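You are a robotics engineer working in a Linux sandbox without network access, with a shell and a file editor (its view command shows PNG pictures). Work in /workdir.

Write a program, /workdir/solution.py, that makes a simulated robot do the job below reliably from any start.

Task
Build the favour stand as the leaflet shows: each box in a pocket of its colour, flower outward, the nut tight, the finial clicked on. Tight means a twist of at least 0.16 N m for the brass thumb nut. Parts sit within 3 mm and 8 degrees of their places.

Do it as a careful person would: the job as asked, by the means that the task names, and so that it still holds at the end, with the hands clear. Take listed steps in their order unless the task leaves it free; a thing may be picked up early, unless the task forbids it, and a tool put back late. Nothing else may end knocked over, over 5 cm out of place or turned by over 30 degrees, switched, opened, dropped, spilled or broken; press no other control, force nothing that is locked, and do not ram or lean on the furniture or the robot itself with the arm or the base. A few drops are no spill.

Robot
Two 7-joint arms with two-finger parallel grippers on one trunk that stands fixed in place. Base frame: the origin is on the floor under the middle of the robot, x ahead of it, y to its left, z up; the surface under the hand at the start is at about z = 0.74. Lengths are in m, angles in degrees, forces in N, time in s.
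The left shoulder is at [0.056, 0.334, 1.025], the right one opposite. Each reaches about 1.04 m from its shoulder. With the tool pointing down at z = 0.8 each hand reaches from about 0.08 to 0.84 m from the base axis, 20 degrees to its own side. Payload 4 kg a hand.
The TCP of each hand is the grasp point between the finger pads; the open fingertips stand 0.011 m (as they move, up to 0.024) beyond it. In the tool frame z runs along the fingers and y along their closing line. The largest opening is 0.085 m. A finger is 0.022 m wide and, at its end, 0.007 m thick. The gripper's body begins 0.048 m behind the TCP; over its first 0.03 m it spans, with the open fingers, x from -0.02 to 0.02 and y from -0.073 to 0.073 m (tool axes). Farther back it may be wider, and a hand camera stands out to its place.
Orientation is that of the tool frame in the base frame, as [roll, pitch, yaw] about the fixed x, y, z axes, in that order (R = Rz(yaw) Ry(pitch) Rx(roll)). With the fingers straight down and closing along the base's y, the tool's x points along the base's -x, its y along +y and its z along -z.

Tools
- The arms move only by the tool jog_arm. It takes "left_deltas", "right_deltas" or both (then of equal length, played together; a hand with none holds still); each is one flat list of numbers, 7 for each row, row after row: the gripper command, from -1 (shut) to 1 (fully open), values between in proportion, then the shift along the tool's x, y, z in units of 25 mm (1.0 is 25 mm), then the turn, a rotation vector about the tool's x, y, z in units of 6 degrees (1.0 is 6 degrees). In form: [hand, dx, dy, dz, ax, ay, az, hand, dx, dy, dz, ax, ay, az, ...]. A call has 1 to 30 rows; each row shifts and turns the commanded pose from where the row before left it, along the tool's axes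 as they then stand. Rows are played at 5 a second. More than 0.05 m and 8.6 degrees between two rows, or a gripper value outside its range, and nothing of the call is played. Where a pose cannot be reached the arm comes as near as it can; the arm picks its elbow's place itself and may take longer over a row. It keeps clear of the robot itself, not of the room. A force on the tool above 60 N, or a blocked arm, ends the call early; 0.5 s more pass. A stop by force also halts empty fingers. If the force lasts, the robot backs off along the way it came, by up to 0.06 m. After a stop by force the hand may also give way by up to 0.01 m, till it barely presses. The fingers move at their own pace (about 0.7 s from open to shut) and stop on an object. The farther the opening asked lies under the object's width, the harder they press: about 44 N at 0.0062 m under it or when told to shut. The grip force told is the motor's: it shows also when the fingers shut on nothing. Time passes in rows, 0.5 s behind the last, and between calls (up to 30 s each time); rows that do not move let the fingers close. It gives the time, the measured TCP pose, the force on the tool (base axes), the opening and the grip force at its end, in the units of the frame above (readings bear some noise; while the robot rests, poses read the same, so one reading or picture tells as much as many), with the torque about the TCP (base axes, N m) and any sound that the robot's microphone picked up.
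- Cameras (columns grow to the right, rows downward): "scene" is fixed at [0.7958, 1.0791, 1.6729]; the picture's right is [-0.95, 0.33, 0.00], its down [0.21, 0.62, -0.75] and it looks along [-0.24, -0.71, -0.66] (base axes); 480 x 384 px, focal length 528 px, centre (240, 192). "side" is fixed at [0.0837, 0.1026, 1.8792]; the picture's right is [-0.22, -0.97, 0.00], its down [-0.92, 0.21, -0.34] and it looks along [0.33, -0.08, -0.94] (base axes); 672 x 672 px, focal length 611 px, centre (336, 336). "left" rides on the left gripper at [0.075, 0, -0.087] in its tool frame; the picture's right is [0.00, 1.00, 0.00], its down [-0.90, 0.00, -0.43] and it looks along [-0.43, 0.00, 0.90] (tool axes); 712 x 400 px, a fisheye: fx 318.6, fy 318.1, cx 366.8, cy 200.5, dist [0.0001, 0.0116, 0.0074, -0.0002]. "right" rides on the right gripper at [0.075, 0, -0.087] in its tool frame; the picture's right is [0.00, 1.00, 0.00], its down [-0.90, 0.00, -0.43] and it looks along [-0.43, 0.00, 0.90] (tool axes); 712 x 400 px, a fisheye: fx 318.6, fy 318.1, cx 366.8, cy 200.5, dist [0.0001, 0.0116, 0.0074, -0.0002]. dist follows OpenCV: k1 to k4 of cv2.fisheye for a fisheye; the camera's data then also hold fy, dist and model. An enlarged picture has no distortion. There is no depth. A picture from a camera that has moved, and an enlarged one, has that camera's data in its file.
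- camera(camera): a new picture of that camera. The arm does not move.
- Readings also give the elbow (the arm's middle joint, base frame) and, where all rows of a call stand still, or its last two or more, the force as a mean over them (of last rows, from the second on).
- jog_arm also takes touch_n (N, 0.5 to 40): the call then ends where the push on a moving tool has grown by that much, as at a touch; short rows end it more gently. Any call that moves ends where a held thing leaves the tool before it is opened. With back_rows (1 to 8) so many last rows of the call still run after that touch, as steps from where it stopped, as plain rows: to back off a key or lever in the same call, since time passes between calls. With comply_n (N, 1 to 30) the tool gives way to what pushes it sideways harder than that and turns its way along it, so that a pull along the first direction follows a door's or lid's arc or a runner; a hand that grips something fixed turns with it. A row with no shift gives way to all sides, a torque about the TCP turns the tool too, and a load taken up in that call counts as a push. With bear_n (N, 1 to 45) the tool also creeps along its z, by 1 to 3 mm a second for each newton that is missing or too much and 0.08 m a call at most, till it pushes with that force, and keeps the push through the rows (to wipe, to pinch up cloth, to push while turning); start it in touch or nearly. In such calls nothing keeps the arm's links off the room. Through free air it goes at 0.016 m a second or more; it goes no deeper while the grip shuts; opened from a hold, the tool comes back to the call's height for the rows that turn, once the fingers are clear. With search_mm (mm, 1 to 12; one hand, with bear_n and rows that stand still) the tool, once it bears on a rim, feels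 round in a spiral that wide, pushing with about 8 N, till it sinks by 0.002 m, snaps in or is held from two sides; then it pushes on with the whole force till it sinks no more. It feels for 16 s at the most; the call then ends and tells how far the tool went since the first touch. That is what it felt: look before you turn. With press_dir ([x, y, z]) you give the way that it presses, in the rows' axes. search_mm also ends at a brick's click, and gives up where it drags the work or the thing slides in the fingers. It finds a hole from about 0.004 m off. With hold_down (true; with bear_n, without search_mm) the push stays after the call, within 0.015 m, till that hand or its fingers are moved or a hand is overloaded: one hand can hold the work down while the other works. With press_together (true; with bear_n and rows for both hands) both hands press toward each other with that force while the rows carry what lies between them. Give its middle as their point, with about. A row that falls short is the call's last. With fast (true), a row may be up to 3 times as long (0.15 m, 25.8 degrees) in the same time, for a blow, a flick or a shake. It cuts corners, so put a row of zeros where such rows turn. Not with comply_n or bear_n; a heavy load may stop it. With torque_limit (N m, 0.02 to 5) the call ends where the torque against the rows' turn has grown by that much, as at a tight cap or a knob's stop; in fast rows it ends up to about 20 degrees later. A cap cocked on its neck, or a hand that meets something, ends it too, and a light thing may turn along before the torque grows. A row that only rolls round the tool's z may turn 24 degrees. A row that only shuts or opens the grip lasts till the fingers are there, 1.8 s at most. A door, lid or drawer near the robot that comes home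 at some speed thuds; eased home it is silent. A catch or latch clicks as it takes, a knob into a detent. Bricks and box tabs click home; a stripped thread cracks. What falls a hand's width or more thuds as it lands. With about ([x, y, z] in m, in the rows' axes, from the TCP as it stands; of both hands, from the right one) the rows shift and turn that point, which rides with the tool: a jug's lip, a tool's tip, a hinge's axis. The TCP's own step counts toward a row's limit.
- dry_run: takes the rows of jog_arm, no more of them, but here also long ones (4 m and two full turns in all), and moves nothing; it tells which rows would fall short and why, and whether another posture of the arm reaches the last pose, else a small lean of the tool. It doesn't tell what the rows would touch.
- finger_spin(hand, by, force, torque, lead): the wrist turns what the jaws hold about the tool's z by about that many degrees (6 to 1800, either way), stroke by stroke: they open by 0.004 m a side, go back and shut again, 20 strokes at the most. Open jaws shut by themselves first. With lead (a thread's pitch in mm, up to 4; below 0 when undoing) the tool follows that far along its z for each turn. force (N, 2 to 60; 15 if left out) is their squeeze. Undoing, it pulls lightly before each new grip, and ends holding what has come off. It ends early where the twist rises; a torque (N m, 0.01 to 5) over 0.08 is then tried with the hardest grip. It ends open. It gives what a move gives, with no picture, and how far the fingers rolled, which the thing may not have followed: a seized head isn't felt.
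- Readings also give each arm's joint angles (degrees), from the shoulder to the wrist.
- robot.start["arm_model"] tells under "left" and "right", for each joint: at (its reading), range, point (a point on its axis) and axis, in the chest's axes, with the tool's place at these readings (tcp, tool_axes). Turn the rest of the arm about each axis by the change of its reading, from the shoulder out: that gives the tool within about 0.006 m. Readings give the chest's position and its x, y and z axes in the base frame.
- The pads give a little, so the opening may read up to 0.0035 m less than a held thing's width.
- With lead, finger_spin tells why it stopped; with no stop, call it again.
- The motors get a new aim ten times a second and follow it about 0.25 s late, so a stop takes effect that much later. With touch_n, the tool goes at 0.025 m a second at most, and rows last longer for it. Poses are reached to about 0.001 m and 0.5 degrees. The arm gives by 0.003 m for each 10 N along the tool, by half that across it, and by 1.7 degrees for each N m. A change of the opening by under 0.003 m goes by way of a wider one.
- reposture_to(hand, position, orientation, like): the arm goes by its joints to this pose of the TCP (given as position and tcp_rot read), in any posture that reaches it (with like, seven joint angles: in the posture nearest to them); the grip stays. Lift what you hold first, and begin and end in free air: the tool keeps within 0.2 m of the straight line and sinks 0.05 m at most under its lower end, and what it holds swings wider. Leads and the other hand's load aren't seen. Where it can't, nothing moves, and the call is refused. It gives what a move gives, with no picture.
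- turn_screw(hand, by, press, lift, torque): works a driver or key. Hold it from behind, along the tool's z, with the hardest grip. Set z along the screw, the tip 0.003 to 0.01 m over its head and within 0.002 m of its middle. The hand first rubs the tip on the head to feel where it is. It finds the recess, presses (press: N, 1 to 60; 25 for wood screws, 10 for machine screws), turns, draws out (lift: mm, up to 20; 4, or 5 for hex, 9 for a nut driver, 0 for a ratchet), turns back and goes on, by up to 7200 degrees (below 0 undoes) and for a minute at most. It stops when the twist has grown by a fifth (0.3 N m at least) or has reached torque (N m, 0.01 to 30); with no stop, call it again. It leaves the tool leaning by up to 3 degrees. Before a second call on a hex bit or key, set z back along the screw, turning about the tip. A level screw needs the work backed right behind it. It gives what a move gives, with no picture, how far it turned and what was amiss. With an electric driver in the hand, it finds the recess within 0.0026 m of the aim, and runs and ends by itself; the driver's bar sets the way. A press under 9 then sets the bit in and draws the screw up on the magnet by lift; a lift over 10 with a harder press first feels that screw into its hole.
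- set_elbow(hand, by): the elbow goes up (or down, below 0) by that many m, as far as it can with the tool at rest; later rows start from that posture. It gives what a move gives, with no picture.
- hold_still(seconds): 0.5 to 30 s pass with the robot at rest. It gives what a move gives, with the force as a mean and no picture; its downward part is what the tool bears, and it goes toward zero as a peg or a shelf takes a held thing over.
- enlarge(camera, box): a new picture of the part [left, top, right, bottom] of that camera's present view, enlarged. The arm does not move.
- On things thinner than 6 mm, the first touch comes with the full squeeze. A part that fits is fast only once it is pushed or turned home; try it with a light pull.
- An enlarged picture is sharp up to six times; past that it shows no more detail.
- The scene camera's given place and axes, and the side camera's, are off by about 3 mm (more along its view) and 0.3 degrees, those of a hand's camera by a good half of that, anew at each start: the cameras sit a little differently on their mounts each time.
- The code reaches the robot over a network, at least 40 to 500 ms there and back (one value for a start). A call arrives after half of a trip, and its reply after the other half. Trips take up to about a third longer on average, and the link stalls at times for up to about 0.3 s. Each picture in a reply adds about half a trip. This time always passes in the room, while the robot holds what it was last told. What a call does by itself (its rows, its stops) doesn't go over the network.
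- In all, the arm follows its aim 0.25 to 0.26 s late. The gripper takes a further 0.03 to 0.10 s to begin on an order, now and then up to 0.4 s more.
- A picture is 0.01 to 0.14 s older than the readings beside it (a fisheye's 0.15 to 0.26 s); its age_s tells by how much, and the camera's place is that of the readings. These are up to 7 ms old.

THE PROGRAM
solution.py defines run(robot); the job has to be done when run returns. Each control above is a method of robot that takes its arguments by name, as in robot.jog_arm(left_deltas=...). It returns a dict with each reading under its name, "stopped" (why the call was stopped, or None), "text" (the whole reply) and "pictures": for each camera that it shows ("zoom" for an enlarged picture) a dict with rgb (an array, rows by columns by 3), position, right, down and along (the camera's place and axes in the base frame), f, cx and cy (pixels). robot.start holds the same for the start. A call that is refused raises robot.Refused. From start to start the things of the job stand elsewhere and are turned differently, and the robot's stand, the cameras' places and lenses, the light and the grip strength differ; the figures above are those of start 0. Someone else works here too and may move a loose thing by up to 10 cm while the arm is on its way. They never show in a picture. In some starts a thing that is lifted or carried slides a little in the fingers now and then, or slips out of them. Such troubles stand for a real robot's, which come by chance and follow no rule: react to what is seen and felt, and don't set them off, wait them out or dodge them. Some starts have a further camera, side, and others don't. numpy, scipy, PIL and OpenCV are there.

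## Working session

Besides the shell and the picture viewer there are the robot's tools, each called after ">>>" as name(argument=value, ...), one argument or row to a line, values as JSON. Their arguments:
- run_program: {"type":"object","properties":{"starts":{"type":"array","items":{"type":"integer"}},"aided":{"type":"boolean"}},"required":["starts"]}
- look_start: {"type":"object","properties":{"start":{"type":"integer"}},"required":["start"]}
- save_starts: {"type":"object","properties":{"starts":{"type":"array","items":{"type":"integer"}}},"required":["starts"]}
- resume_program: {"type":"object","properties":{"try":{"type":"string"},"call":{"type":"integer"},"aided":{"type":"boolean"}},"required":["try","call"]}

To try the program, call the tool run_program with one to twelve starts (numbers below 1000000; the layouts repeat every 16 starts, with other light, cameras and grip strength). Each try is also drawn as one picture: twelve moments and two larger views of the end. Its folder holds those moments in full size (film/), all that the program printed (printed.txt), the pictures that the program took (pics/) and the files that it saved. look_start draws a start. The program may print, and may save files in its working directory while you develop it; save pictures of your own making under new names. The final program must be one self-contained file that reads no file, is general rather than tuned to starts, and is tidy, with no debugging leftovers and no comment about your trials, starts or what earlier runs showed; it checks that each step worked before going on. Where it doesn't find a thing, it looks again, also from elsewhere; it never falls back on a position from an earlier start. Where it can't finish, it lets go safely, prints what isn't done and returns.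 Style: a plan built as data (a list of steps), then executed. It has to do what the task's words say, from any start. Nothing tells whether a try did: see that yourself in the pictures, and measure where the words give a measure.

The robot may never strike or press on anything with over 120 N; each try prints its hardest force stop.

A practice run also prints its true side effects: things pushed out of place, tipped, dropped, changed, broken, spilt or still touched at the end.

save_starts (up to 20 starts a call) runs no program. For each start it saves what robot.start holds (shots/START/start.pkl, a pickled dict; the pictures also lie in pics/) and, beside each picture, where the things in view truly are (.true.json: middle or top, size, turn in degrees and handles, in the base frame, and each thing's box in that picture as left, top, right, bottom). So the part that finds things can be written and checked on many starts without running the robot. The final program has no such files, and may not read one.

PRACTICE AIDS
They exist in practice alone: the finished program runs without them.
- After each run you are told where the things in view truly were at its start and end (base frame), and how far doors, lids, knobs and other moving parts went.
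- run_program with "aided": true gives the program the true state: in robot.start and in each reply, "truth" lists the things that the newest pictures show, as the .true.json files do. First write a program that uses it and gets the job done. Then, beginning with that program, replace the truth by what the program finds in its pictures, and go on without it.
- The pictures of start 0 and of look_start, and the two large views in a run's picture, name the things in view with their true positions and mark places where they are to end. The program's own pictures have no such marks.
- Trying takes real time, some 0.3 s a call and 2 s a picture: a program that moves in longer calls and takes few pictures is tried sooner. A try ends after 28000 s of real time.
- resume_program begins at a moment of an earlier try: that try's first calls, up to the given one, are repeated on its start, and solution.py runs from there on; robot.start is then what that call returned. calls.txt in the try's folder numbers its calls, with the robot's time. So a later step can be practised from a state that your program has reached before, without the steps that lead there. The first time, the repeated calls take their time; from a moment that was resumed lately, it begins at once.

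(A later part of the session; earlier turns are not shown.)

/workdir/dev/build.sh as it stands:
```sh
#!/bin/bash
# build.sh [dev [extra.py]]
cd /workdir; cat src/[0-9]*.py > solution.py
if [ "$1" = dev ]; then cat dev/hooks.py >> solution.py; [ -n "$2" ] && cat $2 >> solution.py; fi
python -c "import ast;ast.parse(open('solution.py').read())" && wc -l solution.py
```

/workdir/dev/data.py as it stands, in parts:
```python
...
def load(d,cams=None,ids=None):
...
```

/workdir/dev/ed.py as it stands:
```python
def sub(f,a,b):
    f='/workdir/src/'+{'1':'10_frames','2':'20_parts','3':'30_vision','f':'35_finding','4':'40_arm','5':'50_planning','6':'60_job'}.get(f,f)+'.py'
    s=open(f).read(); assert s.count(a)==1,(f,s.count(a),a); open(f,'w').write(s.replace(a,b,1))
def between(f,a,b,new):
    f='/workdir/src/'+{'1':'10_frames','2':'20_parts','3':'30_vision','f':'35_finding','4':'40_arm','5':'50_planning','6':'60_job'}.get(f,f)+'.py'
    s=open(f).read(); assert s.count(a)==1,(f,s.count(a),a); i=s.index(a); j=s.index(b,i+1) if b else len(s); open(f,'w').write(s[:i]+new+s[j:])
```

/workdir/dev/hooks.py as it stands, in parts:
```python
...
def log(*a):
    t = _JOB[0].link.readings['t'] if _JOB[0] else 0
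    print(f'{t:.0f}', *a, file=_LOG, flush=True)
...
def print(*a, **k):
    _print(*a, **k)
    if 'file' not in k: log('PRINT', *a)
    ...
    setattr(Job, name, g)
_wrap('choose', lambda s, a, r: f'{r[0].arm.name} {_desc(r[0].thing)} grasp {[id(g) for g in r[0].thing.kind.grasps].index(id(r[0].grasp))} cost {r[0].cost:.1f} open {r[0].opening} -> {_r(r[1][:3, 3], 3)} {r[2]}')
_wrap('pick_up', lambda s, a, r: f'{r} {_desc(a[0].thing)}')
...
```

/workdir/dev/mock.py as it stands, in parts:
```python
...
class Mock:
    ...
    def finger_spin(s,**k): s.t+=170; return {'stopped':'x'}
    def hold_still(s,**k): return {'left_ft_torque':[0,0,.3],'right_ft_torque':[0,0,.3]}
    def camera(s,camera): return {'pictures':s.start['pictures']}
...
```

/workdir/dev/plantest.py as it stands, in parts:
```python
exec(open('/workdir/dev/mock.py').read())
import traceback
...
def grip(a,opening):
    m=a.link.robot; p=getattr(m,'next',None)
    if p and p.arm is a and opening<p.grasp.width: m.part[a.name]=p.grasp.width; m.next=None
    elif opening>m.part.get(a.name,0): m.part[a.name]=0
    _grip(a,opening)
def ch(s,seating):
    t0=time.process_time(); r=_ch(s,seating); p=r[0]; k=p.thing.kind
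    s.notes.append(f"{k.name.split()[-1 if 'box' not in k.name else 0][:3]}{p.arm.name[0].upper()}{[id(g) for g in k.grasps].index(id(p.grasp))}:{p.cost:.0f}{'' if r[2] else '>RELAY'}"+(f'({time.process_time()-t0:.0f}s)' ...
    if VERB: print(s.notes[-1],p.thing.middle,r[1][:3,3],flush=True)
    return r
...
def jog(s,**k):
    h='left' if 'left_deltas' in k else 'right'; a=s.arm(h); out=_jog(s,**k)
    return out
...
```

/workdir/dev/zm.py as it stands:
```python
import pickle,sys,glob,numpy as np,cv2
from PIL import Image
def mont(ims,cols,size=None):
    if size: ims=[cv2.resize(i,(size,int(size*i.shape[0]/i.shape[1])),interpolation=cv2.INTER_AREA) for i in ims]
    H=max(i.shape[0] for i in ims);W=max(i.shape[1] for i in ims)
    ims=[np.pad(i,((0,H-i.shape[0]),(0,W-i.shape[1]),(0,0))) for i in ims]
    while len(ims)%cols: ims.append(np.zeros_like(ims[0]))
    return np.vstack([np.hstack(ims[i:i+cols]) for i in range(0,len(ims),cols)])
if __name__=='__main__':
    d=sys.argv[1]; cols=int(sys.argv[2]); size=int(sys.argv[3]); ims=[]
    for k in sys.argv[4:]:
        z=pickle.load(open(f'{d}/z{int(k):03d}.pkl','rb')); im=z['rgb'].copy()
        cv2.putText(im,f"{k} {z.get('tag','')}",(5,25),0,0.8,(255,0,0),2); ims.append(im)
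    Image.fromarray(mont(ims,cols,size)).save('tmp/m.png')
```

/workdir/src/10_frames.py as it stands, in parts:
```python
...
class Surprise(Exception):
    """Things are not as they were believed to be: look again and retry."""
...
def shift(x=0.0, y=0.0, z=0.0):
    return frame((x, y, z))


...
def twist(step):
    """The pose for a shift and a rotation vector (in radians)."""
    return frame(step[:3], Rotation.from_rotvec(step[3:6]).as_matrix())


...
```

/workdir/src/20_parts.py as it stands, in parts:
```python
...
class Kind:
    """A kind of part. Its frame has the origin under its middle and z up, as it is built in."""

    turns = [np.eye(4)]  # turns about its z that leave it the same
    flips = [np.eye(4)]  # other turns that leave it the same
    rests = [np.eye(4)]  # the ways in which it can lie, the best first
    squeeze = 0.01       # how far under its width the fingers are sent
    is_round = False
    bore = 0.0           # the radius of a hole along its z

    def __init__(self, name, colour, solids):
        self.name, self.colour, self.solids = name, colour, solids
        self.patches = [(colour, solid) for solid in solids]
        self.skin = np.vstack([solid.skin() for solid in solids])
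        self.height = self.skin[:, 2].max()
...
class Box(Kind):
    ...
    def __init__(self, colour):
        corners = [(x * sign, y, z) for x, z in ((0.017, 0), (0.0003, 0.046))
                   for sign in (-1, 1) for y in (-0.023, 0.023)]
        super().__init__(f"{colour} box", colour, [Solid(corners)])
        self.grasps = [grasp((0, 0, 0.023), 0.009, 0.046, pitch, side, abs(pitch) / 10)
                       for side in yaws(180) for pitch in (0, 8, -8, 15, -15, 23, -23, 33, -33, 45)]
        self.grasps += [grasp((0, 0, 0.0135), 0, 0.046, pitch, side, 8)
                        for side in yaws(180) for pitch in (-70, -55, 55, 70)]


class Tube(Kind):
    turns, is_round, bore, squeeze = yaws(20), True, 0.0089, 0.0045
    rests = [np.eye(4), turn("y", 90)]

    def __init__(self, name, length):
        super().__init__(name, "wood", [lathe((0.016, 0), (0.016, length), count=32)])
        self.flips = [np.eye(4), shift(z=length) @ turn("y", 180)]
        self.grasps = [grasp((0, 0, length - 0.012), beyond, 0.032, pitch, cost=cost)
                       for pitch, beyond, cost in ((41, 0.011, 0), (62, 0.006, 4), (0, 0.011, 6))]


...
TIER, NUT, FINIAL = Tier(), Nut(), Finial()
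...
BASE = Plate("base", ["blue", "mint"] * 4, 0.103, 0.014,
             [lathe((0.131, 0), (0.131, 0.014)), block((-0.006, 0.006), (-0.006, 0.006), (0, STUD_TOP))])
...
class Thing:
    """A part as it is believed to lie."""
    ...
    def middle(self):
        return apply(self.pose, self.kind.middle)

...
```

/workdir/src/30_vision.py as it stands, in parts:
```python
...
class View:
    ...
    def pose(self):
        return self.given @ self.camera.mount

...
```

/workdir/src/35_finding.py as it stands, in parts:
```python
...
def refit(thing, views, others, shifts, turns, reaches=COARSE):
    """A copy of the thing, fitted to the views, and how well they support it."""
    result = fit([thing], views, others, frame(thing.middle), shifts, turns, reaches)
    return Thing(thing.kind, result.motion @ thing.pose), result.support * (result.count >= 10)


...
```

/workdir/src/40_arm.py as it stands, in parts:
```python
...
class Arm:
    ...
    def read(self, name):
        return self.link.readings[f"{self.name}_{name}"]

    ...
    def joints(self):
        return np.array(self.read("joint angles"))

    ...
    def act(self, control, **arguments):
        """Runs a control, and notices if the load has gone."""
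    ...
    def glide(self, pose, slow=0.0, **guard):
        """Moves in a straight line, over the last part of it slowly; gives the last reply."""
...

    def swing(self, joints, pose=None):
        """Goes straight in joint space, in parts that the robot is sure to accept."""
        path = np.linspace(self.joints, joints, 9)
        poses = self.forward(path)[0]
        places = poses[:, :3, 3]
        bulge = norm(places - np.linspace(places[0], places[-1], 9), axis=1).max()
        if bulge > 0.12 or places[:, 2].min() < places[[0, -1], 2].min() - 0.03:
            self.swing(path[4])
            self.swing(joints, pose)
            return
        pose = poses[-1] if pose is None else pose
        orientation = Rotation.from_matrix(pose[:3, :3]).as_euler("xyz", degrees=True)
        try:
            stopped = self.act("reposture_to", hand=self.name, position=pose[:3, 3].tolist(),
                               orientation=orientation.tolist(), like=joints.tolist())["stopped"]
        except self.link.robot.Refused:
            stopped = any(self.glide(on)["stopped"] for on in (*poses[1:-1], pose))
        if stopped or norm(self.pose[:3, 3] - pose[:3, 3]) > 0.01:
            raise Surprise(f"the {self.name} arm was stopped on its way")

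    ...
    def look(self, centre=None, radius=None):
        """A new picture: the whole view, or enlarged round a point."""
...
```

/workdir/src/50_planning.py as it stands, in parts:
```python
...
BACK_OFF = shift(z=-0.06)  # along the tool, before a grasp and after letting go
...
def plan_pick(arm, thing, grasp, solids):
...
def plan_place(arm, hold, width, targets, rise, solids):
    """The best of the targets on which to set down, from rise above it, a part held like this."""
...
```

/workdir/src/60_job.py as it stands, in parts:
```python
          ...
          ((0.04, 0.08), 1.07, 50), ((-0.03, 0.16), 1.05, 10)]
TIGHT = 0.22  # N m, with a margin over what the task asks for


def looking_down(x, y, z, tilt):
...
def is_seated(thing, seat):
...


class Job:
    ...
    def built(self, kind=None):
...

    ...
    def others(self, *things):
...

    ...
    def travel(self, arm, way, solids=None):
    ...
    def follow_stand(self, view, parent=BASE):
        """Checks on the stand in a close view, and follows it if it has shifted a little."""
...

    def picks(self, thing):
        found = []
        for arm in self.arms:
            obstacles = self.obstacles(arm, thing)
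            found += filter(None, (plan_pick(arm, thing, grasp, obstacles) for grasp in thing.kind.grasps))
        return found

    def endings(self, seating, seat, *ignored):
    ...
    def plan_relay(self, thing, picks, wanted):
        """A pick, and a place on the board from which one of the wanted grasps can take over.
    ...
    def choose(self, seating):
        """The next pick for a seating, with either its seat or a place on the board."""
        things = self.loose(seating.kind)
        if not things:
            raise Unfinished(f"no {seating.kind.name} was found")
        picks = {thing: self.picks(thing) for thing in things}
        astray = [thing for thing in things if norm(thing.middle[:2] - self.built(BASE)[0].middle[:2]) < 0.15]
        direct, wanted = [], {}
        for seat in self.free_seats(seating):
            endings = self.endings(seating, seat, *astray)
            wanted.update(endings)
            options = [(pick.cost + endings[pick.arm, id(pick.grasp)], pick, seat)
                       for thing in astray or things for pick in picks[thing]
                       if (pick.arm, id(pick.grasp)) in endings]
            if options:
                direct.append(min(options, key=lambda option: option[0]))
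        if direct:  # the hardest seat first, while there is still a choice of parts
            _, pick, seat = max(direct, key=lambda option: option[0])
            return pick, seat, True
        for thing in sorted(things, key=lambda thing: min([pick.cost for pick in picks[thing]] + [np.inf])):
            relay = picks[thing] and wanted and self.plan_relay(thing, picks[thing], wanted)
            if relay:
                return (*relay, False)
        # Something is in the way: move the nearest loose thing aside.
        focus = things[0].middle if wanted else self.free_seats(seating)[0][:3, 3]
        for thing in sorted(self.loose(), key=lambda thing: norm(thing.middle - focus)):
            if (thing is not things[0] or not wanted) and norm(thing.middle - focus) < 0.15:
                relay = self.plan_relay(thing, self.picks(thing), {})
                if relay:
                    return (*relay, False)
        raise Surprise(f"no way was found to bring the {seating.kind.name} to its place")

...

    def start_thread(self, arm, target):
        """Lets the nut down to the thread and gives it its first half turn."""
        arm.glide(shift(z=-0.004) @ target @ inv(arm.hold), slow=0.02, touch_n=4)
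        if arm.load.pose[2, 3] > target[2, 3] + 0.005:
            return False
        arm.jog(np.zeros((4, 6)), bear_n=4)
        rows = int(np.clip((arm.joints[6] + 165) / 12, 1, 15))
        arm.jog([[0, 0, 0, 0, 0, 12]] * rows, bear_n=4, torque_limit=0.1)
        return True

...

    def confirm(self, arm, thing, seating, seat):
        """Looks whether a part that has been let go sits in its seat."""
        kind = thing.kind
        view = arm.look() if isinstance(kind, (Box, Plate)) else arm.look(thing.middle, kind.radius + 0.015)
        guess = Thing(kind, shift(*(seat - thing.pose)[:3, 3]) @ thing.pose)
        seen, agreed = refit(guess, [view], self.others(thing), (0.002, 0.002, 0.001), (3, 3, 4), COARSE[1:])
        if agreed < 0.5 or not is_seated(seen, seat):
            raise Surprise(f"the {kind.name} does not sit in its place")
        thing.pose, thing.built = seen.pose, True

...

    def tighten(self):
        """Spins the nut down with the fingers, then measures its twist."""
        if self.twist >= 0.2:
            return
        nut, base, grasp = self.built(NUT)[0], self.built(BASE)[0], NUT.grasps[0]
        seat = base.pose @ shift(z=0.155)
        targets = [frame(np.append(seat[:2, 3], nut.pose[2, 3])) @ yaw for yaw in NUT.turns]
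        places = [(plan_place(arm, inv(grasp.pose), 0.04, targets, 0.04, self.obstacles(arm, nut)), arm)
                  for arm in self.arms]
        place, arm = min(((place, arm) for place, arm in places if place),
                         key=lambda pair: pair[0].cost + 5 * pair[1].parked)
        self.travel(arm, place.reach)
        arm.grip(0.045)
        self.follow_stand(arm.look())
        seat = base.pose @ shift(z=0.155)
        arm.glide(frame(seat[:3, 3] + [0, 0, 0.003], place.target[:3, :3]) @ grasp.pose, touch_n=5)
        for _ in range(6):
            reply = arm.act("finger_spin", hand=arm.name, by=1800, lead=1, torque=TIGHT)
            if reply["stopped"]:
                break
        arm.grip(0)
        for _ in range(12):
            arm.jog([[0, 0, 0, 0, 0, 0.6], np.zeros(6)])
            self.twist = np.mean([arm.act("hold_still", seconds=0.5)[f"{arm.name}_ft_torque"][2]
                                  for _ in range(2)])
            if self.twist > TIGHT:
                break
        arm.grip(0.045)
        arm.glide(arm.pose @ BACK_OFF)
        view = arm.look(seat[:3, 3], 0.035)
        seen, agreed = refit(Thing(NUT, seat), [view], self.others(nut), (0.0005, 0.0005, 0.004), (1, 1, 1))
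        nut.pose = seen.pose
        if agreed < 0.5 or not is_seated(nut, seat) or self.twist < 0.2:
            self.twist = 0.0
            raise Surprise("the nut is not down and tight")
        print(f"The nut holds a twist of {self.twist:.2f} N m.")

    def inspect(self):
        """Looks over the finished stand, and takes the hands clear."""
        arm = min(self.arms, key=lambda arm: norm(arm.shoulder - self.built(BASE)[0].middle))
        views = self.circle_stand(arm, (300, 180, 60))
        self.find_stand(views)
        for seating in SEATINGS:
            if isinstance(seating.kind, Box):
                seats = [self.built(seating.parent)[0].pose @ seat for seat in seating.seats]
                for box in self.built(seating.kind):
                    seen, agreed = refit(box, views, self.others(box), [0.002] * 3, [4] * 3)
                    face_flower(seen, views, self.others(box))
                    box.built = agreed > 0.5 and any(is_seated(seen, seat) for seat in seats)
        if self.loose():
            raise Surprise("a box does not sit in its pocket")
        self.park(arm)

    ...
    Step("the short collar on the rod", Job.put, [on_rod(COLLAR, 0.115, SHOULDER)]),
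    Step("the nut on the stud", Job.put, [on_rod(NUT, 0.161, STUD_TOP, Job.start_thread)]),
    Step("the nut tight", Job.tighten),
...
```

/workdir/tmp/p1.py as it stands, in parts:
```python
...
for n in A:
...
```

```bash
cd /workdir; dev/py - <<'E'
from ed import *
sub('2','''    squeeze = 0.01       #''','''    rough_grasps = []    # good enough to move it about, but not to seat it
    squeeze = 0.01       #''')
between('2','        self.grasps = [grasp((0, 0, 0.023), 0.009','class Tube','''        self.grasps = [grasp((0, 0, 0.023), 0.009, 0.046, pitch, side, abs(pitch) / 10)
                       for side in yaws(180)
                       for pitch in (0, 8, -8, -11, 14, -14, 23, -23, 33, -33, 45)]
        self.grasps += [grasp((0, 0, 0.0135), 0, 0.046, pitch, side, 8)
                        for side in yaws(180) for pitch in (-70, -55, 55, 70)]
        # Across the slopes, where the fingertips' lowest corners touch.
        self.rough_grasps = [grasp((0, 0, 0.008 + 0.008 * abs(np.sin(np.radians(pitch)))), 0,
                                   0.0282 + 0.002 * abs(np.sin(np.radians(pitch))), pitch, side, 12)
                             for side in yaws(90)[1::2] for pitch in (0, 20, -20, 35, -35, 50, -50)]


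''')
sub('6','''    def picks(self, thing):
        found = []
        for arm in self.arms:
            obstacles = self.obstacles(arm, thing)
            found += filter(None, (plan_pick(arm, thing, grasp, obstacles) for grasp in thing.kind.grasps))
        return found
''','''    def picks(self, thing, grasps):
        found = []
        for arm in self.arms:
            obstacles = self.obstacles(arm, thing)
            found += filter(None, (plan_pick(arm, thing, grasp, obstacles) for grasp in grasps))
        return found
''')
sub('6','self.picks(thing) for thing in things}','self.picks(thing, thing.kind.grasps) for thing in things}')
sub('6','''            relay = picks[thing] and wanted and self.plan_relay(thing, picks[thing], wanted)
''','''            picks[thing] = picks[thing] or self.picks(thing, thing.kind.rough_grasps)
            relay = picks[thing] and wanted and self.plan_relay(thing, picks[thing], wanted)
''')
sub('6','self.plan_relay(thing, self.picks(thing), {})','self.plan_relay(thing, self.picks(thing, thing.kind.grasps), {})')
between('6','    def start_thread','    def confirm','''    def rest_on_thread(self, arm, target):
        """Lets the nut down over the stud's tip, till the thread stops it."""
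        arm.glide(shift(z=-0.004) @ target @ inv(arm.hold), slow=0.02, touch_n=4)
        return arm.load.pose[2, 3] < target[2, 3] + 0.005

    def click_on(self, arm, target):
        """Presses the finial down till it is heard to click."""
        reply = arm.glide(shift(z=-0.003) @ target @ inv(arm.hold), slow=0.02, touch_n=4)
        if "snap" not in str(reply.get("heard")):
            reply = arm.jog(np.zeros((6, 6)), bear_n=12, search_mm=3, press_dir=(-arm.pose[2, :3]).tolist())
        return "snap" in str(reply.get("heard"))

''')
between('6','    def tighten','    def inspect','''    def tighten(self):
        """Spins the nut down with the fingers, then measures its twist."""
        if self.twist >= TIGHT:
            return
        nut, base, grasp = self.built(NUT)[0], self.built(BASE)[0], NUT.grasps[0]
        height = max(nut.middle[2] - NUT.middle[2] - base.pose[2, 3], NUT_HOME)
        targets = [base.pose @ shift(z=height) @ yaw for yaw in NUT.turns]
        places = [(plan_place(arm, inv(grasp.pose), 0.04, targets, 0.04, self.obstacles(arm, nut)), arm)
                  for arm in self.arms]
        place, arm = min((pair for pair in places if pair[0]), default=(None, None),
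                         key=lambda pair: pair[0].cost + 5 * pair[1].parked)
        if not place:
            raise Surprise("no hand gets at the nut")
        on_base = inv(base.pose) @ place.target
        self.travel(arm, place.reach)
        arm.grip(0.045)
        self.follow_stand(arm.look())
        unloaded = arm.torque()
        if arm.glide(base.pose @ on_base @ grasp.pose, touch_n=5)["stopped"]:
            raise Surprise("the fingers met something beside the nut")
        if height > NUT_HOME + 0.004:  # a first half turn under a light push starts the thread
            arm.grip(grasp.width - 0.003)
            rows = int(np.clip((arm.joints[6] + 165) / 12, 1, 15))
            arm.jog([[0, 0, 0, 0, 0, 12]] * rows, bear_n=4, torque_limit=0.1)
        for _ in range(5):
            if arm.act("finger_spin", hand=arm.name, by=1800, lead=1, torque=TIGHT)["stopped"]:
                break
        arm.grip(0)
        for _ in range(15):
            arm.jog([[0, 0, 0, 0, 0, 1], np.zeros(6)])
            self.twist = arm.torque() - unloaded
            if self.twist >= TIGHT:
                break
        arm.grip(0.045)
        arm.glide(arm.pose @ BACK_OFF)
        home = base.pose @ shift(z=NUT_HOME)
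        seen, agreed = refit(Thing(NUT, home), [arm.look(home[:3, 3], 0.035)], self.others(nut),
                             (0.0005, 0.0005, 0.004), (1, 1, 1))
        nut.pose = seen.pose
        if agreed < 0.5 or not is_seated(nut, home) or self.twist < TIGHT:
            self.twist = 0.0
            raise Surprise("the nut is not down and tight")
        print(f"The nut holds a twist of {self.twist:.2f} N m.")

''')
sub('6','Job.start_thread','Job.rest_on_thread')
sub('6','TIGHT = 0.22  # N m, with a margin over what the task asks for\n','TIGHT = 0.22  # N m, with a margin over what the task asks for\nNUT_HOME = 0.155  # the height of the tightened nut on the base\n')
sub('4','''    def swing(self''','''    def torque(self):
        """The torque on the tool about the upright, as a mean."""
        return np.mean([self.act("hold_still", seconds=0.5)[f"{self.name}_ft_torque"][2] for _ in range(2)])

    def swing(self''')
E
sed -i 's/\[id(g) for g in k.grasps\]/[id(g) for g in k.grasps+k.rough_grasps]/' dev/plantest.py; sed -i 's/for g in r\[0\].thing.kind.grasps\]/for g in r[0].thing.kind.grasps+r[0].thing.kind.rough_grasps]/' dev/hooks.py
dev/py - <<'E'
s=open('/workdir/dev/mock.py').read()
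s=s.replace("def hold_still(s,**k): return {'left_ft_torque':[0,0,.3],'right_ft_torque':[0,0,.3]}","def hold_still(s,**k): return {h+'_ft_torque':[0,0,.3*(s.arm(h).opening==0)] for h in ('left','right')}")
open('/workdir/dev/mock.py','w').write(s)
E
(timeout 550 dev/py dev/plantest.py 5 6 14 > tmp/a.txt 2>&1 &  timeout 550 dev/py dev/plantest.py 8 10 11 > tmp/b.txt 2>&1; wait); cat tmp/a.txt tmp/b.txt | cut -c1-700; dev/py dev/plantest.py -s 0 1 6 11 13; dev/build.sh dev
```

```text
5 sim 219 cpu 8 calls 96 bluL12:2 bluL12:3 bluL11:1 bluL11:4 minL18:4 minL1:2 minL1:2 FAIL Surprise('no way was found to bring the mint box to its place')
The nut holds a twist of 0.30 N m.
6 sim 794 cpu 22 calls 275 bluL12:2 bluL11:1 bluL1:2 bluL31:14>RELAY bluL11:1 minL12:2 minL13:2 minL1:2 minL28:23>RELAY minL13:2 pilR1:12 tieR0:1 colR0:1 nutR1:9 pinL2:6 pinL6:8 pinR1:2 pinR0:8 finR1:4
The nut holds a twist of 0.30 N m.
14 sim 752 cpu 26 calls 254 bluR13:4 bluR1:3 bluL11:2 bluL18:8 minR13:4 minL1:2 minL11:12 minR12:11 pilR0:1 tieR5:1 colR0:2 nutR1:21 pinL4:4 pinR0:3 pinR0:3 pinR15:8 finR0:2
The nut holds a twist of 0.30 N m.
8 sim 743 cpu 21 calls 257 bluR12:11 bluR24:18 bluL1:2 bluL18:4 minR12:3 minR1:3 minL1:2 minL14:2 pilR0:3 tieR0:2 colR0:1 nutR1:13 pinR12:4 pinR0:2 pinR4:3 pinR18:10 finR0:1
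The nut holds a twist of 0.30 N m.
10 sim 748 cpu 28 calls 264 bluL11:1 bluL11:1 bluL1:3 bluL12:3 minL11:4 minL13:7 minL11:10 minR11:8 pilR1:9 tieR0:1 colR0:5 nutR1:13 pinR14:5 pinR0:4 pinR12:5 pinR9:8>RELAY pinR1:3 finR0:3
The nut holds a twist of 0.30 N m.
11 sim 741 cpu 22 calls 263 bluR11:1 bluR13:3 bluL13:2 bluL0:2>RELAY bluR11:2 minR11:3 minR13:5 minR20:13 minL13:2 pilR0:2 tieR5:2 colR0:2 nutR0:7 pinR13:3 pinR13:3 pinR1:3 pinR14:4 finR0:3
views 12 12 12 [3, 3] 176.06208762605192
views 12 12 11 [3, 3] 180.8219946794866
views 12 12 12 [3, 3] 176.222405455444
views 12 12 12 [3, 3] 171.31426122320337
views 12 12 12 [3, 3] 183.30472156813047
1918 solution.py
```

```bash
cd /workdir; dev/py tmp/p1.py 5 | tail -14
```

```text
5 [ 0.676 -0.056] l12:12 r1:4 r4:4 r6:4 r8:4 r10:4 r11:6 r12:11 r13:4 r14:4 r16:4 r18:4 r20:4 r24:
5 [0.702 0.132] l1:5 l4:6 l11:6 l12:11 l13:5 l14:5 l16:6
5 [0.561 0.095] l1:3 l4:4 l6:6 l8:7 l10:8 l11:9 l12:16 l13:6 l14:6 l16:6 l18:7 l20:7 r1:6 r4:6 r
5 [ 0.598 -0.046] l1:6 l4:6 l6:6 l8:7 l11:7 l12:11 l13:5 l14:5 l16:5 l18:5 l20:6 r1:4 r4:4 r6:4 r8
5 [ 0.739 -0.009] 
    left 3 8.1 0.712 13 -0.001 13 0.014
    left 7 1.8 0.645 13 -0.002 13 -0.017
    left 9 2.2 0.592 13 -0.002 13 -0.039
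    left 15 0.6 0.695 13 0.005 13 0.007
    left 19 2.2 0.592 13 -0.002 13 -0.039
    right 7 1.0 0.699 13 -0.002 13 -0.017
    right 9 0.0 0.675 13 -0.002 13 -0.039
    right 15 5.3 0.723 13 0.005 13 0.007
    right 19 0.0 0.675 13 -0.002 13 -0.039
```

>>> run_program(
  starts=[0,1,3],
  aided=true,
)

```text
start 0: the program ran to its end; ended at 632 s after 336 calls; force stops 0; side effects: favour nut is still touched; picture: runs/015_start0/film.png
truly, at the start (base frame, m): favour stand base middle [0.602, -0.021, 0.838], turned 88.0 degrees; upper tier middle [0.56, -0.28, 0.761], turned -90.0 degrees; long pillar middle [0.766, -0.37, 0.777], turned -177.0 degrees; short collar middle [0.354, -0.361, 0.768], turned -151.0 degrees; small blue favour box middle [0.501, 0.352, 0.771], turned 40.0 degrees; small mint favour box middle [0.326, 0.378, 0.769], turned 69.0 degrees; small blue favour box middle [0.496, 0.456, 0.767], turned 71.0 degrees; small mint favour box middle [0.496, 0.198, 0.771], turned 66.0 degrees; small blue favour box middle [0.346, 0.279, 0.771], turned -34.0 degrees; small mint favour box middle [0.426, 0.459, 0.767], turned -123.0 degrees; small blue favour box middle [0.745, 0.276, 0.763], turned -27.0 degrees; small mint favour box middle [0.621, 0.486, 0.763], turned -6.0 degrees; small pink favour box middle [0.337, 0.143, 0.771], turned 140.0 degrees; small pink favour box middle [0.419, 0.054, 0.771], turned 46.0 degrees; small pink favour box middle [0.312, -0.195, 0.767], turned -80.0 degrees; small pink favour box middle [0.584, -0.531, 0.763], turned -135.0 degrees
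truly, at the end (base frame, m): favour stand base middle [0.602, -0.021, 0.838], turned 88.0 degrees; upper tier middle [0.602, -0.02, 0.85], turned -93.0 degrees; long pillar middle [0.601, -0.02, 0.799], turned -116.0 degrees; short collar middle [0.602, -0.02, 0.883], turned 157.0 degrees; small blue favour box middle [0.705, -0.024, 0.785], turned 88.0 degrees; small mint favour box middle [0.532, 0.055, 0.785], turned -137.0 degrees; small blue favour box middle [0.599, -0.124, 0.785], turned -2.0 degrees; small mint favour box middle [0.673, -0.097, 0.785], turned 43.0 degrees; small blue favour box middle [0.499, -0.018, 0.785], turned -92.0 degrees; small mint favour box middle [0.527, -0.09, 0.785], turned -47.0 degrees; small blue favour box middle [0.606, 0.082, 0.785], turned 179.0 degrees; small mint favour box middle [0.678, 0.05, 0.785], turned 132.0 degrees; small pink favour box middle [0.337, 0.143, 0.771], turned 140.0 degrees; small pink favour box middle [0.419, 0.054, 0.771], turned 46.0 degrees; small pink favour box middle [0.312, -0.195, 0.767], turned -80.0 degrees; small pink favour box middle [0.584, -0.531, 0.763], turned -135.0 degrees
Looking again: the long pillar has left the fingers.
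Cannot go on: there is no place to put the nut down.
While clearing up: there is no place to put the nut down.
Not done: the nut on the stud; the nut tight; four pink boxes in the pink pockets; the finial clicked on; a last look, and the hands clear.

start 1: the program ran to its end; ended at 702 s after 362 calls; force stops 0; side effects: none; picture: runs/015_start1/film.png
truly, at the start (base frame, m): favour stand base middle [0.415, -0.06, 0.838], turned -90.0 degrees; upper tier middle [0.56, -0.313, 0.761], turned -91.0 degrees; long pillar middle [0.494, -0.587, 0.777], turned 124.0 degrees; short collar middle [0.217, -0.457, 0.764], turned 98.0 degrees; small blue favour box middle [0.628, 0.208, 0.763], turned -88.0 degrees; small mint favour box middle [0.414, 0.192, 0.771], turned -26.0 degrees; small blue favour box middle [0.224, 0.345, 0.769], turned 32.0 degrees; small mint favour box middle [0.412, 0.251, 0.771], turned 10.0 degrees; small blue favour box middle [0.562, 0.284, 0.77], turned 138.0 degrees; small mint favour box middle [0.272, 0.204, 0.771], turned -44.0 degrees; small blue favour box middle [0.359, 0.319, 0.771], turned -159.0 degrees; small mint favour box middle [0.218, 0.087, 0.767], turned 87.0 degrees; small pink favour box middle [0.395, 0.419, 0.763], turned 49.0 degrees; small pink favour box middle [0.224, -0.358, 0.769], turned -7.0 degrees; small pink favour box middle [0.219, -0.122, 0.768], turned 121.0 degrees; small pink favour box middle [0.324, -0.282, 0.771], turned 30.0 degrees
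truly, at the end (base frame, m): favour stand base middle [0.415, -0.06, 0.838], turned -90.0 degrees; upper tier middle [0.415, -0.06, 0.85], turned 1.0 degrees; long pillar middle [0.414, -0.059, 0.799], turned -66.0 degrees; short collar middle [0.414, -0.059, 0.883], turned 44.0 degrees; small blue favour box middle [0.517, -0.06, 0.785], turned 90.0 degrees; small mint favour box middle [0.488, -0.133, 0.785], turned 45.0 degrees; small blue favour box middle [0.414, -0.164, 0.785], turned 0.0 degrees; small mint favour box middle [0.341, -0.133, 0.785], turned -45.0 degrees; small blue favour box middle [0.414, 0.042, 0.785], turned 180.0 degrees; small mint favour box middle [0.342, 0.014, 0.785], turned -135.0 degrees; small blue favour box middle [0.311, -0.06, 0.785], turned -90.0 degrees; small mint favour box middle [0.487, 0.013, 0.785], turned 135.0 degrees; small pink favour box middle [0.395, 0.419, 0.763], turned 49.0 degrees; small pink favour box middle [0.224, -0.358, 0.769], turned -6.0 degrees; small pink favour box middle [0.219, -0.122, 0.768], turned 121.0 degrees; small pink favour box middle [0.324, -0.282, 0.771], turned 30.0 degrees
Looking again: the nut does not sit in its place.
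Cannot go on: no nut was found.
Not done: the nut on the stud; the nut tight; four pink boxes in the pink pockets; the finial clicked on; a last look, and the hands clear.

start 3: the program ran to its end; ended at 553 s after 315 calls; force stops 0; side effects: favour nut is still touched; picture: runs/015_start3/film.png
truly, at the start (base frame, m): favour stand base middle [0.515, -0.06, 0.838], turned -90.0 degrees; upper tier middle [0.56, -0.33, 0.761], turned -90.0 degrees; long pillar middle [0.46, -0.491, 0.785], turned 75.0 degrees; short collar middle [0.728, -0.221, 0.76], turned 37.0 degrees; small blue favour box middle [0.654, 0.283, 0.771], turned 110.0 degrees; small mint favour box middle [0.362, 0.162, 0.771], turned 163.0 degrees; small blue favour box middle [0.515, 0.269, 0.771], turned -154.0 degrees; small mint favour box middle [0.408, 0.24, 0.771], turned -172.0 degrees; small blue favour box middle [0.307, 0.069, 0.763], turned 90.0 degrees; small mint favour box middle [0.638, 0.217, 0.771], turned -20.0 degrees; small blue favour box middle [0.583, 0.288, 0.771], turned 159.0 degrees; small mint favour box middle [0.35, 0.312, 0.771], turned -32.0 degrees; small pink favour box middle [0.347, 0.397, 0.767], turned -180.0 degrees; small pink favour box middle [0.342, -0.18, 0.771], turned -154.0 degrees; small pink favour box middle [0.51, -0.58, 0.763], turned 133.0 degrees; small pink favour box middle [0.438, -0.398, 0.771], turned -97.0 degrees
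truly, at the end (base frame, m): favour stand base middle [0.515, -0.06, 0.838], turned -90.0 degrees; upper tier middle [0.516, -0.059, 0.85], turned 0.0 degrees; long pillar middle [0.516, -0.06, 0.799], turned 153.0 degrees; short collar middle [0.515, -0.06, 0.883], turned 85.0 degrees; small blue favour box middle [0.619, -0.061, 0.785], turned 90.0 degrees; small mint favour box middle [0.589, -0.133, 0.785], turned 45.0 degrees; small blue favour box middle [0.413, -0.06, 0.785], turned -90.0 degrees; small mint favour box middle [0.588, 0.012, 0.785], turned 135.0 degrees; small blue favour box middle [0.516, 0.044, 0.785], turned -179.0 degrees; small mint favour box middle [0.442, -0.133, 0.785], turned -45.0 degrees; small blue favour box middle [0.516, -0.164, 0.785], turned 0.0 degrees; small mint favour box middle [0.442, 0.014, 0.785], turned -135.0 degrees; small pink favour box middle [0.347, 0.398, 0.767], turned -180.0 degrees; small pink favour box middle [0.342, -0.18, 0.771], turned -154.0 degrees; small pink favour box middle [0.51, -0.58, 0.763], turned 133.0 degrees; small pink favour box middle [0.438, -0.398, 0.771], turned -97.0 degrees
Cannot go on: there is no place to put the nut down.
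While clearing up: there is no place to put the nut down.
Not done: the nut on the stud; the nut tight; four pink boxes in the pink pockets; the finial clicked on; a last look, and the hands clear.
```

```bash
cd /workdir; cat > dev/lg <<'E'
#!/bin/bash
# lg RUN from to [v]: log lines between sim times; v = with calls
awk -v a=${2:-0} -v b=${3:-99999} '$1+0>=a && $1+0<=b' /workdir/runs/$1/log.txt | if [ -n "$4" ]; then grep -v ' pic '; else grep -vE '^[0-9]+ +(\.|pic) '; fi | sed -E 's/cpu [0-9.]+ //; s/, /,/g; s/ +/ /g' | cut -c1-${W:-170}
E
chmod +x dev/lg; dev/lg 015_start3 120 175 v;  dev/lg 015_start3 385 600 
```

```text
120 . 46 jog_ l 3 {'touch_n': 5} [0.6555,0.2833,0.7854] [4,53,1,71,-1,55,-23] F [0.3,-0.2,0.3] Tz 0.01 w 0.0625 0.1 
121 . 47 jog_ l 1 [0.6565,0.2841,0.7861] [4,53,1,70,-1,55,-23] F [0.3,0.5,0.5] Tz 0.0 w 0.045 10.1 
122 . 48 jog_ l 5 [0.6555,0.2848,0.844] [4,49,1,68,-1,62,-23] F [0.0,-0.7,0.0] Tz 0.0 w 0.045 10.0 
122 PICK_UP True blue box[0.6539,0.2842,0.8289]t0.0y110
124 . 49 repo l [0.6558,0.2844,0.8952] [0.2,-0.0,0.8] 1 [4,46,1,64,-1,69,-23] F [0.6,-0.6,0.3] Tz -0.03 w 0.045 10.1 
126 . 50 repo l [0.62,-0.0593,0.8664] [-0.2,-0.1,0.3] 1 [34,62,-1,36,1,82,-35] F [-0.5,-0.6,-0.9] Tz 0.04 w 0.045 10.2 
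126 fit base 1 [23] d [0.16,-0.4,0.1] [-0.0,-0.0,-0.1] sup 1.0 55
126 fit blue box 1 [23] d [-0.68,-0.04,0.28] [0.2,-1.8,-0.2] sup 0.87 18
127 . 52 jog_ l 2 [0.6216,-0.0596,0.867] [34,60,0,40,1,77,-35] F [-0.7,-0.5,0.0] Tz 0.02 w 0.045 10.2 
130 . 53 jog_ l 4 {'touch_n': 5} [0.6197,-0.0603,0.8125] [34,62,0,45,1,70,-35] F [0.2,-0.8,0.6] Tz -0.01 w 0.045 10.5 
131 . 54 jog_ l 2 {'touch_n': 5} [0.6208,-0.0598,0.8118] [34,62,0,44,1,70,-35] F [0.9,0.0,0.3] Tz -0.04 w 0.045 10.2 
131 ALIGN True err [0.17,-0.1,-0.73] [0.2,0.0,0.2]
133 . 55 jog_ l 8 {'touch_n': 4} [0.6206,-0.0606,0.8026] [34,63,0,45,1,69,-35] F [-0.3,1.0,0.3] Tz 0.02 w 0.045 10.6 stopped in row 7 (left hand): the force on the tool c
133 LOWER True err [-0.03,-0.91,1.07]
133 SEAT_LOAD True
134 . 56 jog_ l 1 [0.6206,-0.0607,0.8027] [34,63,0,45,1,69,-35] F [0.5,0.3,-0.2] Tz -0.03 w 0.0556 0.2 
136 . 57 jog_ l 5 [0.6185,-0.0585,0.8634] [34,60,0,41,1,77,-35] F [0.0,0.2,0.4] Tz -0.04 w 0.0556 0.0 
136 fit blue box 1 [24] d [1.92,-0.87,-0.05] [-0.1,-0.8,-0.1] sup 0.99 21
136 CONFIRM blue box[0.6206,-0.0606,0.7861]t0.9y90 misfit 2.1 0.9
136 CHOOSE left blue box[0.5835,0.2893,0.7712]t0.0y159 grasp 11 cost 1.1 open 0.062 -> [0.516,-0.163,0.763] True
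140 . 59 repo l [0.5831,0.2891,0.8433] [-0.4,-0.2,-0.1] 2 [5,40,2,86,-1,52,-71] F [0.0,-0.1,0.2] Tz -0.02 w 0.0556 0.2 
141 . 60 jog_ l 1 [0.5832,0.2891,0.8434] [5,40,1,86,-1,52,-71] F [-0.8,0.0,-0.6] Tz -0.03 w 0.0615 0.0 
141 fit blue box 1 [25] d [-0.08,-1.63,-0.16] [-0.9,0.5,-0.0] sup 1.0 28
141 fit blue box 1 [25] d [0.02,0.08,-0.02] [-0.0,0.0,0.2] sup 1.0 28
142 . 62 jog_ l 3 [0.5834,0.2875,0.821] [5,42,2,87,-1,49,-72] F [-0.6,0.4,-0.4] Tz 0.02 w 0.0615 0.0 
145 . 63 jog_ l 3 {'touch_n': 5} [0.5836,0.2888,0.7842] [5,46,2,89,-2,44,-71] F [-0.3,0.0,-0.2] Tz -0.01 w 0.0615 0.1 
146 . 64 jog_ l 1 [0.5837,0.2888,0.7846] [5,46,2,89,-2,44,-71] F [-1.6,0.5,0.3] Tz -0.01 w 0.0456 8.8 
147 . 65 jog_ l 5 [0.5832,0.2893,0.8454] [5,40,1,86,0,52,-72] F [0.1,0.0,0.3] Tz 0.01 w 0.0456 8.6 
147 PICK_UP True blue box[0.5828,0.2883,0.8318]t0.1y159
154 . 66 repo l [0.4676,-0.1128,1.0652] [0.3,0.3,0.5] 1 [46,43,-1,38,0,98,42] F [-0.2,0.1,-1.0] Tz 0.01 w 0.0456 8.7 
156 . 67 repo l [0.5154,-0.1636,0.8644] [-0.2,0.2,-0.3] 1 [52,60,18,42,-16,79,49] F [-1.1,0.1,-0.1] Tz 0.02 w 0.0456 8.5 
156 fit base 2 [26] d [0.12,0.35,0.13] [-0.0,0.0,0.0] sup 1.0 39
156 fit blue box 1 [26] d [-0.38,-0.34,2.0] [0.4,-2.4,0.1] sup 0.9 18
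157 . 69 jog_ l 2 [0.5156,-0.1639,0.8655] [52,58,17,45,-17,76,50] F [-0.1,0.1,0.3] Tz -0.03 w 0.0456 8.6 
160 . 70 jog_ l 4 {'touch_n': 5} [0.515,-0.1627,0.8123] [52,61,16,49,-17,69,51] F [0.0,-0.7,0.2] Tz 0.01 w 0.0456 8.7 
161 . 71 jog_ l 2 {'touch_n': 5} [0.5165,-0.1635,0.8125] [52,61,16,49,-17,70,51] F [0.8,0.2,-0.1] Tz 0.02 w 0.0456 8.7 
162 . 72 jog_ l 2 {'touch_n': 5} [0.5149,-0.1636,0.8135] [52,60,16,50,-17,68,51] F [-0.9,-0.5,-0.4] Tz -0.03 w 0.0456 8.7 
163 . 73 jog_ l 2 {'touch_n': 5} [0.5157,-0.163,0.8121] [52,61,16,49,-17,69,52] F [0.1,-0.4,0.1] Tz 0.01 w 0.0456 8.7 
163 ALIGN True err [0.21,0.44,-0.73] [-0.0,-0.3,0.5]
165 . 74 jog_ l 8 {'touch_n': 4} [0.5164,-0.1637,0.8007] [52,62,16,49,-17,68,51] F [0.4,0.8,-0.1] Tz -0.02 w 0.0456 8.7 stopped in row 8 (left hand): the force on the too
165 LOWER True err [0.97,-0.26,-1.13]
165 SEAT_LOAD True
166 . 75 jog_ l 1 [0.5164,-0.1637,0.8007] [52,62,16,49,-17,68,51] F [0.3,-0.6,0.0] Tz 0.0 w 0.0568 0.0 
168 . 76 jog_ l 4 [0.517,-0.1614,0.8616] [51,58,16,46,-16,75,50] F [0.1,-0.1,-0.2] Tz 0.01 w 0.0568 0.1 
168 fit blue box 1 [27] d [1.19,-1.21,-0.29] [-0.4,0.8,0.2] sup 1.0 20
168 CONFIRM blue box[0.5169,-0.1637,0.7859]t0.7y0 misfit 1.8 0.7
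168 CHOOSE left blue box[0.5153,0.2702,0.7712]t0.0y-154 grasp 1 cost 1.8 open 0.062 -> [0.413,-0.059,0.763] True
171 . 78 repo l [0.3935,-0.0301,1.0619] [-0.1,-0.1,0.5] 1 [45,24,-1,72,-1,81,43] F [0.5,1.0,-0.3] Tz 0.01 w 0.0568 0.1 
174 . 79 repo l [0.5111,0.2796,0.8426] [0.1,0.3,-0.2] 0 [1,31,0,106,-11,39,72] F [-0.6,-0.3,0.1] Tz -0.01 w 0.0568 0.0 
386 PICK_UP True long pillar[0.4603,-0.489,0.8464]t0.3y177
390 fit base 9 [48] d [-0.66,0.97,-0.01] [-0.0,-0.0,0.1] sup 0.98 51
390 fit long pillar 1 [49] d [0.3,0.13,0.27] [-0.1,-3.4,0.2] sup 1.0 41
397 ALIGN True err [1.05,-0.69,-0.53] [-0.1,-0.2,0.3]
412 LOWER True err [-1.07,-0.47,4.66]
412 SEAT_LOAD True
414 fit long pillar 1 [50] d [1.09,-1.55,-0.61] [-3.0,-3.6,-1.5] sup 0.82 25
414 CONFIRM long pillar[0.5163,-0.0604,0.8003]t4.9y-111 misfit 1.9 4.9
414 CHOOSE right upper tier[0.5605,-0.3289,0.7626]t0.3y90 grasp 4 cost 1.4 open 0.046 -> [0.515,-0.059,0.838] True
422 fit upper tier 1 [51] d [0.74,0.1,-0.76] [0.6,-0.4,0.1] sup 1.0 53
422 fit upper tier 1 [51] d [0.01,-0.05,0.09] [-0.0,0.0,-0.0] sup 1.0 53
428 PICK_UP True upper tier[0.5584,-0.3282,0.8212]t0.1y90
433 fit base 10 [52] d [-0.0,0.0,0.0] [-0.0,0.0,0.0] sup 0.0 0
433 fit upper tier 1 [53] d [0.31,-0.02,0.17] [0.1,0.7,-0.2] sup 1.0 39
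440 ALIGN True err [-0.58,-0.73,-0.19] [-0.2,0.1,0.3]
446 LOWER True err [-0.02,0.08,-1.47]
446 SEAT_LOAD True
448 fit upper tier 1 [54] d [0.4,0.45,-1.29] [0.3,-0.1,0.2] sup 1.0 49
448 CONFIRM upper tier[0.5156,-0.0584,0.8501]t0.2y-180 misfit 1.4 0.3
448 CHOOSE right short collar[0.7284,-0.22,0.76]t0.0y95 grasp 0 cost 2.2 open 0.048 -> [0.515,-0.059,0.864] True
455 fit short collar 1 [56] d [-0.1,0.64,-0.09] [-1.0,-0.5,-1.7] sup 0.86 48
455 fit short collar 1 [56] d [-0.12,0.28,-0.02] [-0.0,-0.0,0.9] sup 0.86 48
462 PICK_UP True short collar[0.7265,-0.2195,0.8192]t0.2y-165
466 fit base 11 [57] d [0.05,0.01,0.03] [-0.0,0.0,-0.1] sup 0.97 58
466 fit short collar 1 [58] d [0.33,-0.6,-2.11] [0.2,-15.4,0.4] sup 0.76 41
466 fit short collar 1 [58] d [0.11,-0.34,0.8] [-0.0,11.3,-0.0] sup 0.92 42
472 ALIGN True err [0.14,-0.29,-0.47] [-0.1,-0.2,-0.0]
475 LOWER False err [-0.35,-0.54,31.75]
476 fit base 11 [59] d [-0.26,0.71,0.01] [0.0,0.0,-0.2] sup 0.95 51
476 fit short collar 1 [60] d [0.35,0.37,0.39] [0.2,-2.3,0.3] sup 0.88 40
484 ALIGN True err [0.09,0.53,-0.38] [-0.0,-0.0,-0.3]
488 LOWER True err [-1.08,-0.16,5.82]
488 SEAT_LOAD True
490 fit short collar 1 [61] d [-0.36,-1.6,-1.03] [-0.6,-1.3,-1.4] sup 0.81 26
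490 CONFIRM short collar[0.5146,-0.0598,0.8834]t1.4y-112 misfit 1.9 1.4
490 CHOOSE right nut[0.4109,-0.2428,0.7543]t0.0y87 grasp 0 cost 6.9 open 0.045 -> [0.515,-0.058,0.91] True
498 fit nut 1 [63] d [-0.89,-0.5,2.59] [4.1,3.3,4.4] sup 0.98 48
498 fit nut 1 [63] d [-1.06,0.92,0.09] [0.0,0.0,5.4] sup 0.97 48
504 PICK_UP True nut[0.4092,-0.242,0.8163]t0.3y-123
509 fit base 12 [64] d [0.67,-0.71,0.04] [-0.0,0.0,0.2] sup 0.82 128
509 fit nut 1 [65] d [1.05,-0.34,-2.07] [-0.0,-8.2,-0.5] sup 0.95 42
515 ALIGN True err [0.61,1.19,0.64] [0.1,-0.0,0.1]
524 LOWER False err [-1.41,1.47,8.64]
525 fit base 12 [66] d [-0.18,-0.17,-0.02] [-0.0,0.0,-0.1] sup 0.83 121
525 fit nut 1 [67] d [0.07,-0.16,0.6] [0.0,-0.3,-0.3] sup 0.96 41
530 ALIGN True err [-0.02,-0.26,-0.8] [0.2,-0.1,-0.3]
538 LOWER False err [-0.88,1.27,7.47]
539 fit base 12 [68] d [0.04,0.18,-0.01] [-0.0,0.0,0.0] sup 0.82 121
539 fit nut 1 [69] d [0.08,-0.08,-0.01] [0.1,-0.8,-0.3] sup 0.93 41
545 ALIGN True err [-0.5,-0.28,-0.04] [0.2,-0.2,0.2]
552 LOWER False err [-0.89,1.33,6.93]
553 SEAT_LOAD False
553 PRINT Cannot go on: there is no place to put the nut down.
553 PRINT While clearing up: there is no place to put the nut down.
553 PRINT Not done: the nut on the stud; the nut tight; four pink boxes in the pink pockets; the finial clicked on; a last look,and the hands clear.
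553 END base[0.5155,-0.0589,0.8397]t0.0y90 upper tier[0.5159,-0.0584,0.8502]t0.2y-180 nut[0.5163,-0.0572,0.9558]t0.4y-150 blue box[0.5167,-0.1633,0.7861]t0.7y0 blue box[0
```

```bash
cd /workdir; W=150 dev/lg 015_start3 390 413 v | grep ' \. ' | sed -E 's/\[[-0-9,]{12,}\] F/F/'; W=150 dev/lg 015_start3 509 530 v | sed -E 's/\[[-0-9,]{12,}\] F/F/'; python dev/zm.py runs/015_start3 4 450 49 50 58 61 63 65 67 69
```

```text
390 . 205 repo r [0.5084,-0.0569,1.0217] [-0.3,0.4,-0.1] 0 F [0.5,-0.7,-0.4] Tz 0.02 w 0.0313 16.2 
391 . 208 jog_ r 2 [0.5079,-0.0568,1.0213] F [-0.1,0.1,-0.1] Tz -0.02 w 0.0313 17.0 
394 . 209 jog_ r 4 {'touch_n': 5} [0.5065,-0.0549,0.9769] F [-0.1,-0.7,0.3] Tz 0.02 w 0.0313 15.9 
395 . 210 jog_ r 2 {'touch_n': 5} [0.5073,-0.0556,0.9773] F [0.1,-0.7,-0.5] Tz -0.01 w 0.0313 16.6 
396 . 211 jog_ r 2 {'touch_n': 5} [0.5073,-0.0557,0.9786] F [-0.4,0.0,-1.1] Tz -0.02 w 0.0313 16.6 
397 . 212 jog_ r 2 {'touch_n': 5} [0.508,-0.0564,0.9772] F [0.2,0.4,0.2] Tz -0.03 w 0.0313 16.2 
399 . 213 jog_ r 7 {'touch_n': 4} [0.5072,-0.0559,0.9724] F [-0.2,0.4,0.0] Tz 0.03 w 0.0313 15.9 stopped in row 6 (right hand
409 . 214 jog_ r 4 {'bear_n': 6,'search_mm': 3} [0.5049,-0.0562,0.8924] F [-0.9,0.2,0.1] Tz 0.03 w 0.0313 15.5 {'the right to
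412 . 215 jog_ r 10 {'touch_n': 4} [0.506,-0.0562,0.8394] F [-2.3,-2.5,0.0] Tz -0.01 w 0.0313 15.9 stopped in row 6 (right ha
413 . 216 jog_ r 1 [0.5076,-0.0562,0.8394] F [1.1,0.5,0.1] Tz -0.04 w 0.0427 0.0 
509 . 283 repo r [0.5154,-0.0586,0.9744] [0.3,-0.2,-0.1] 0 F [-0.1,-0.3,-0.4] Tz 0.0 w 0.0297 37.3 
509 fit base 12 [64] d [0.67,-0.71,0.04] [-0.0,0.0,0.2] sup 0.82 128
509 fit nut 1 [65] d [1.05,-0.34,-2.07] [-0.0,-8.2,-0.5] sup 0.95 42
511 . 286 jog_ r 3 [0.5142,-0.0569,0.9742] F [-0.4,-0.4,-0.5] Tz -0.01 w 0.0297 36.8 
512 . 287 jog_ r 2 {'touch_n': 5} [0.5124,-0.058,0.9575] F [0.4,-0.3,-0.3] Tz -0.01 w 0.0297 36.7 
513 . 288 jog_ r 2 {'touch_n': 5} [0.5149,-0.0577,0.9581] F [0.6,-0.3,-0.4] Tz -0.03 w 0.0297 37.2 
514 . 289 jog_ r 2 {'touch_n': 5} [0.5139,-0.0569,0.9567] F [0.4,-0.4,-0.2] Tz -0.01 w 0.0297 37.0 
515 . 290 jog_ r 2 {'touch_n': 5} [0.5148,-0.056,0.9579] F [-0.4,-0.4,-0.5] Tz -0.01 w 0.0297 36.3 
515 ALIGN True err [0.61,1.19,0.64] [0.1,-0.0,0.1]
517 . 291 jog_ r 7 {'touch_n': 4} [0.515,-0.0559,0.9534] F [-0.6,0.6,0.3] Tz -0.02 w 0.0297 36.6 stopped in row 5 (right hand): 
522 . 292 jog_ r 4 {'bear_n': 6,'search_mm': 3} [0.5129,-0.0557,0.9416] F [0.4,-0.6,-0.2] Tz -0.03 w 0.0297 36.8 stopped in row 
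524 . 293 jog_ r 8 {'touch_n': 4} [0.5129,-0.0557,0.9414] F [0.1,-0.1,-0.6] Tz -0.01 w 0.0297 37.1 stopped in row 3 (right hand)
524 LOWER False err [-1.41,1.47,8.64]
525 . 294 jog_ r 3 [0.5122,-0.0556,0.9729] F [0.5,0.3,-0.6] Tz 0.0 w 0.0297 36.8 
525 fit base 12 [66] d [-0.18,-0.17,-0.02] [-0.0,0.0,-0.1] sup 0.83 121
525 fit nut 1 [67] d [0.07,-0.16,0.6] [0.0,-0.3,-0.3] sup 0.96 41
526 . 297 jog_ r 2 [0.5137,-0.0567,0.9724] F [-0.2,0.3,-0.7] Tz 0.03 w 0.0297 36.8 
528 . 298 jog_ r 2 {'touch_n': 5} [0.5145,-0.0573,0.9581] F [-1.0,0.1,-0.5] Tz 0.0 w 0.0297 37.2 
529 . 299 jog_ r 2 {'touch_n': 5} [0.5144,-0.057,0.9582] F [0.2,0.1,-0.3] Tz 0.0 w 0.0297 36.7 
530 . 300 jog_ r 2 {'touch_n': 5} [0.5137,-0.0575,0.957] F [-0.2,-0.3,-0.8] Tz 0.04 w 0.0297 36.8 
530 ALIGN True err [-0.02,-0.26,-0.8] [0.2,-0.1,-0.3]
```

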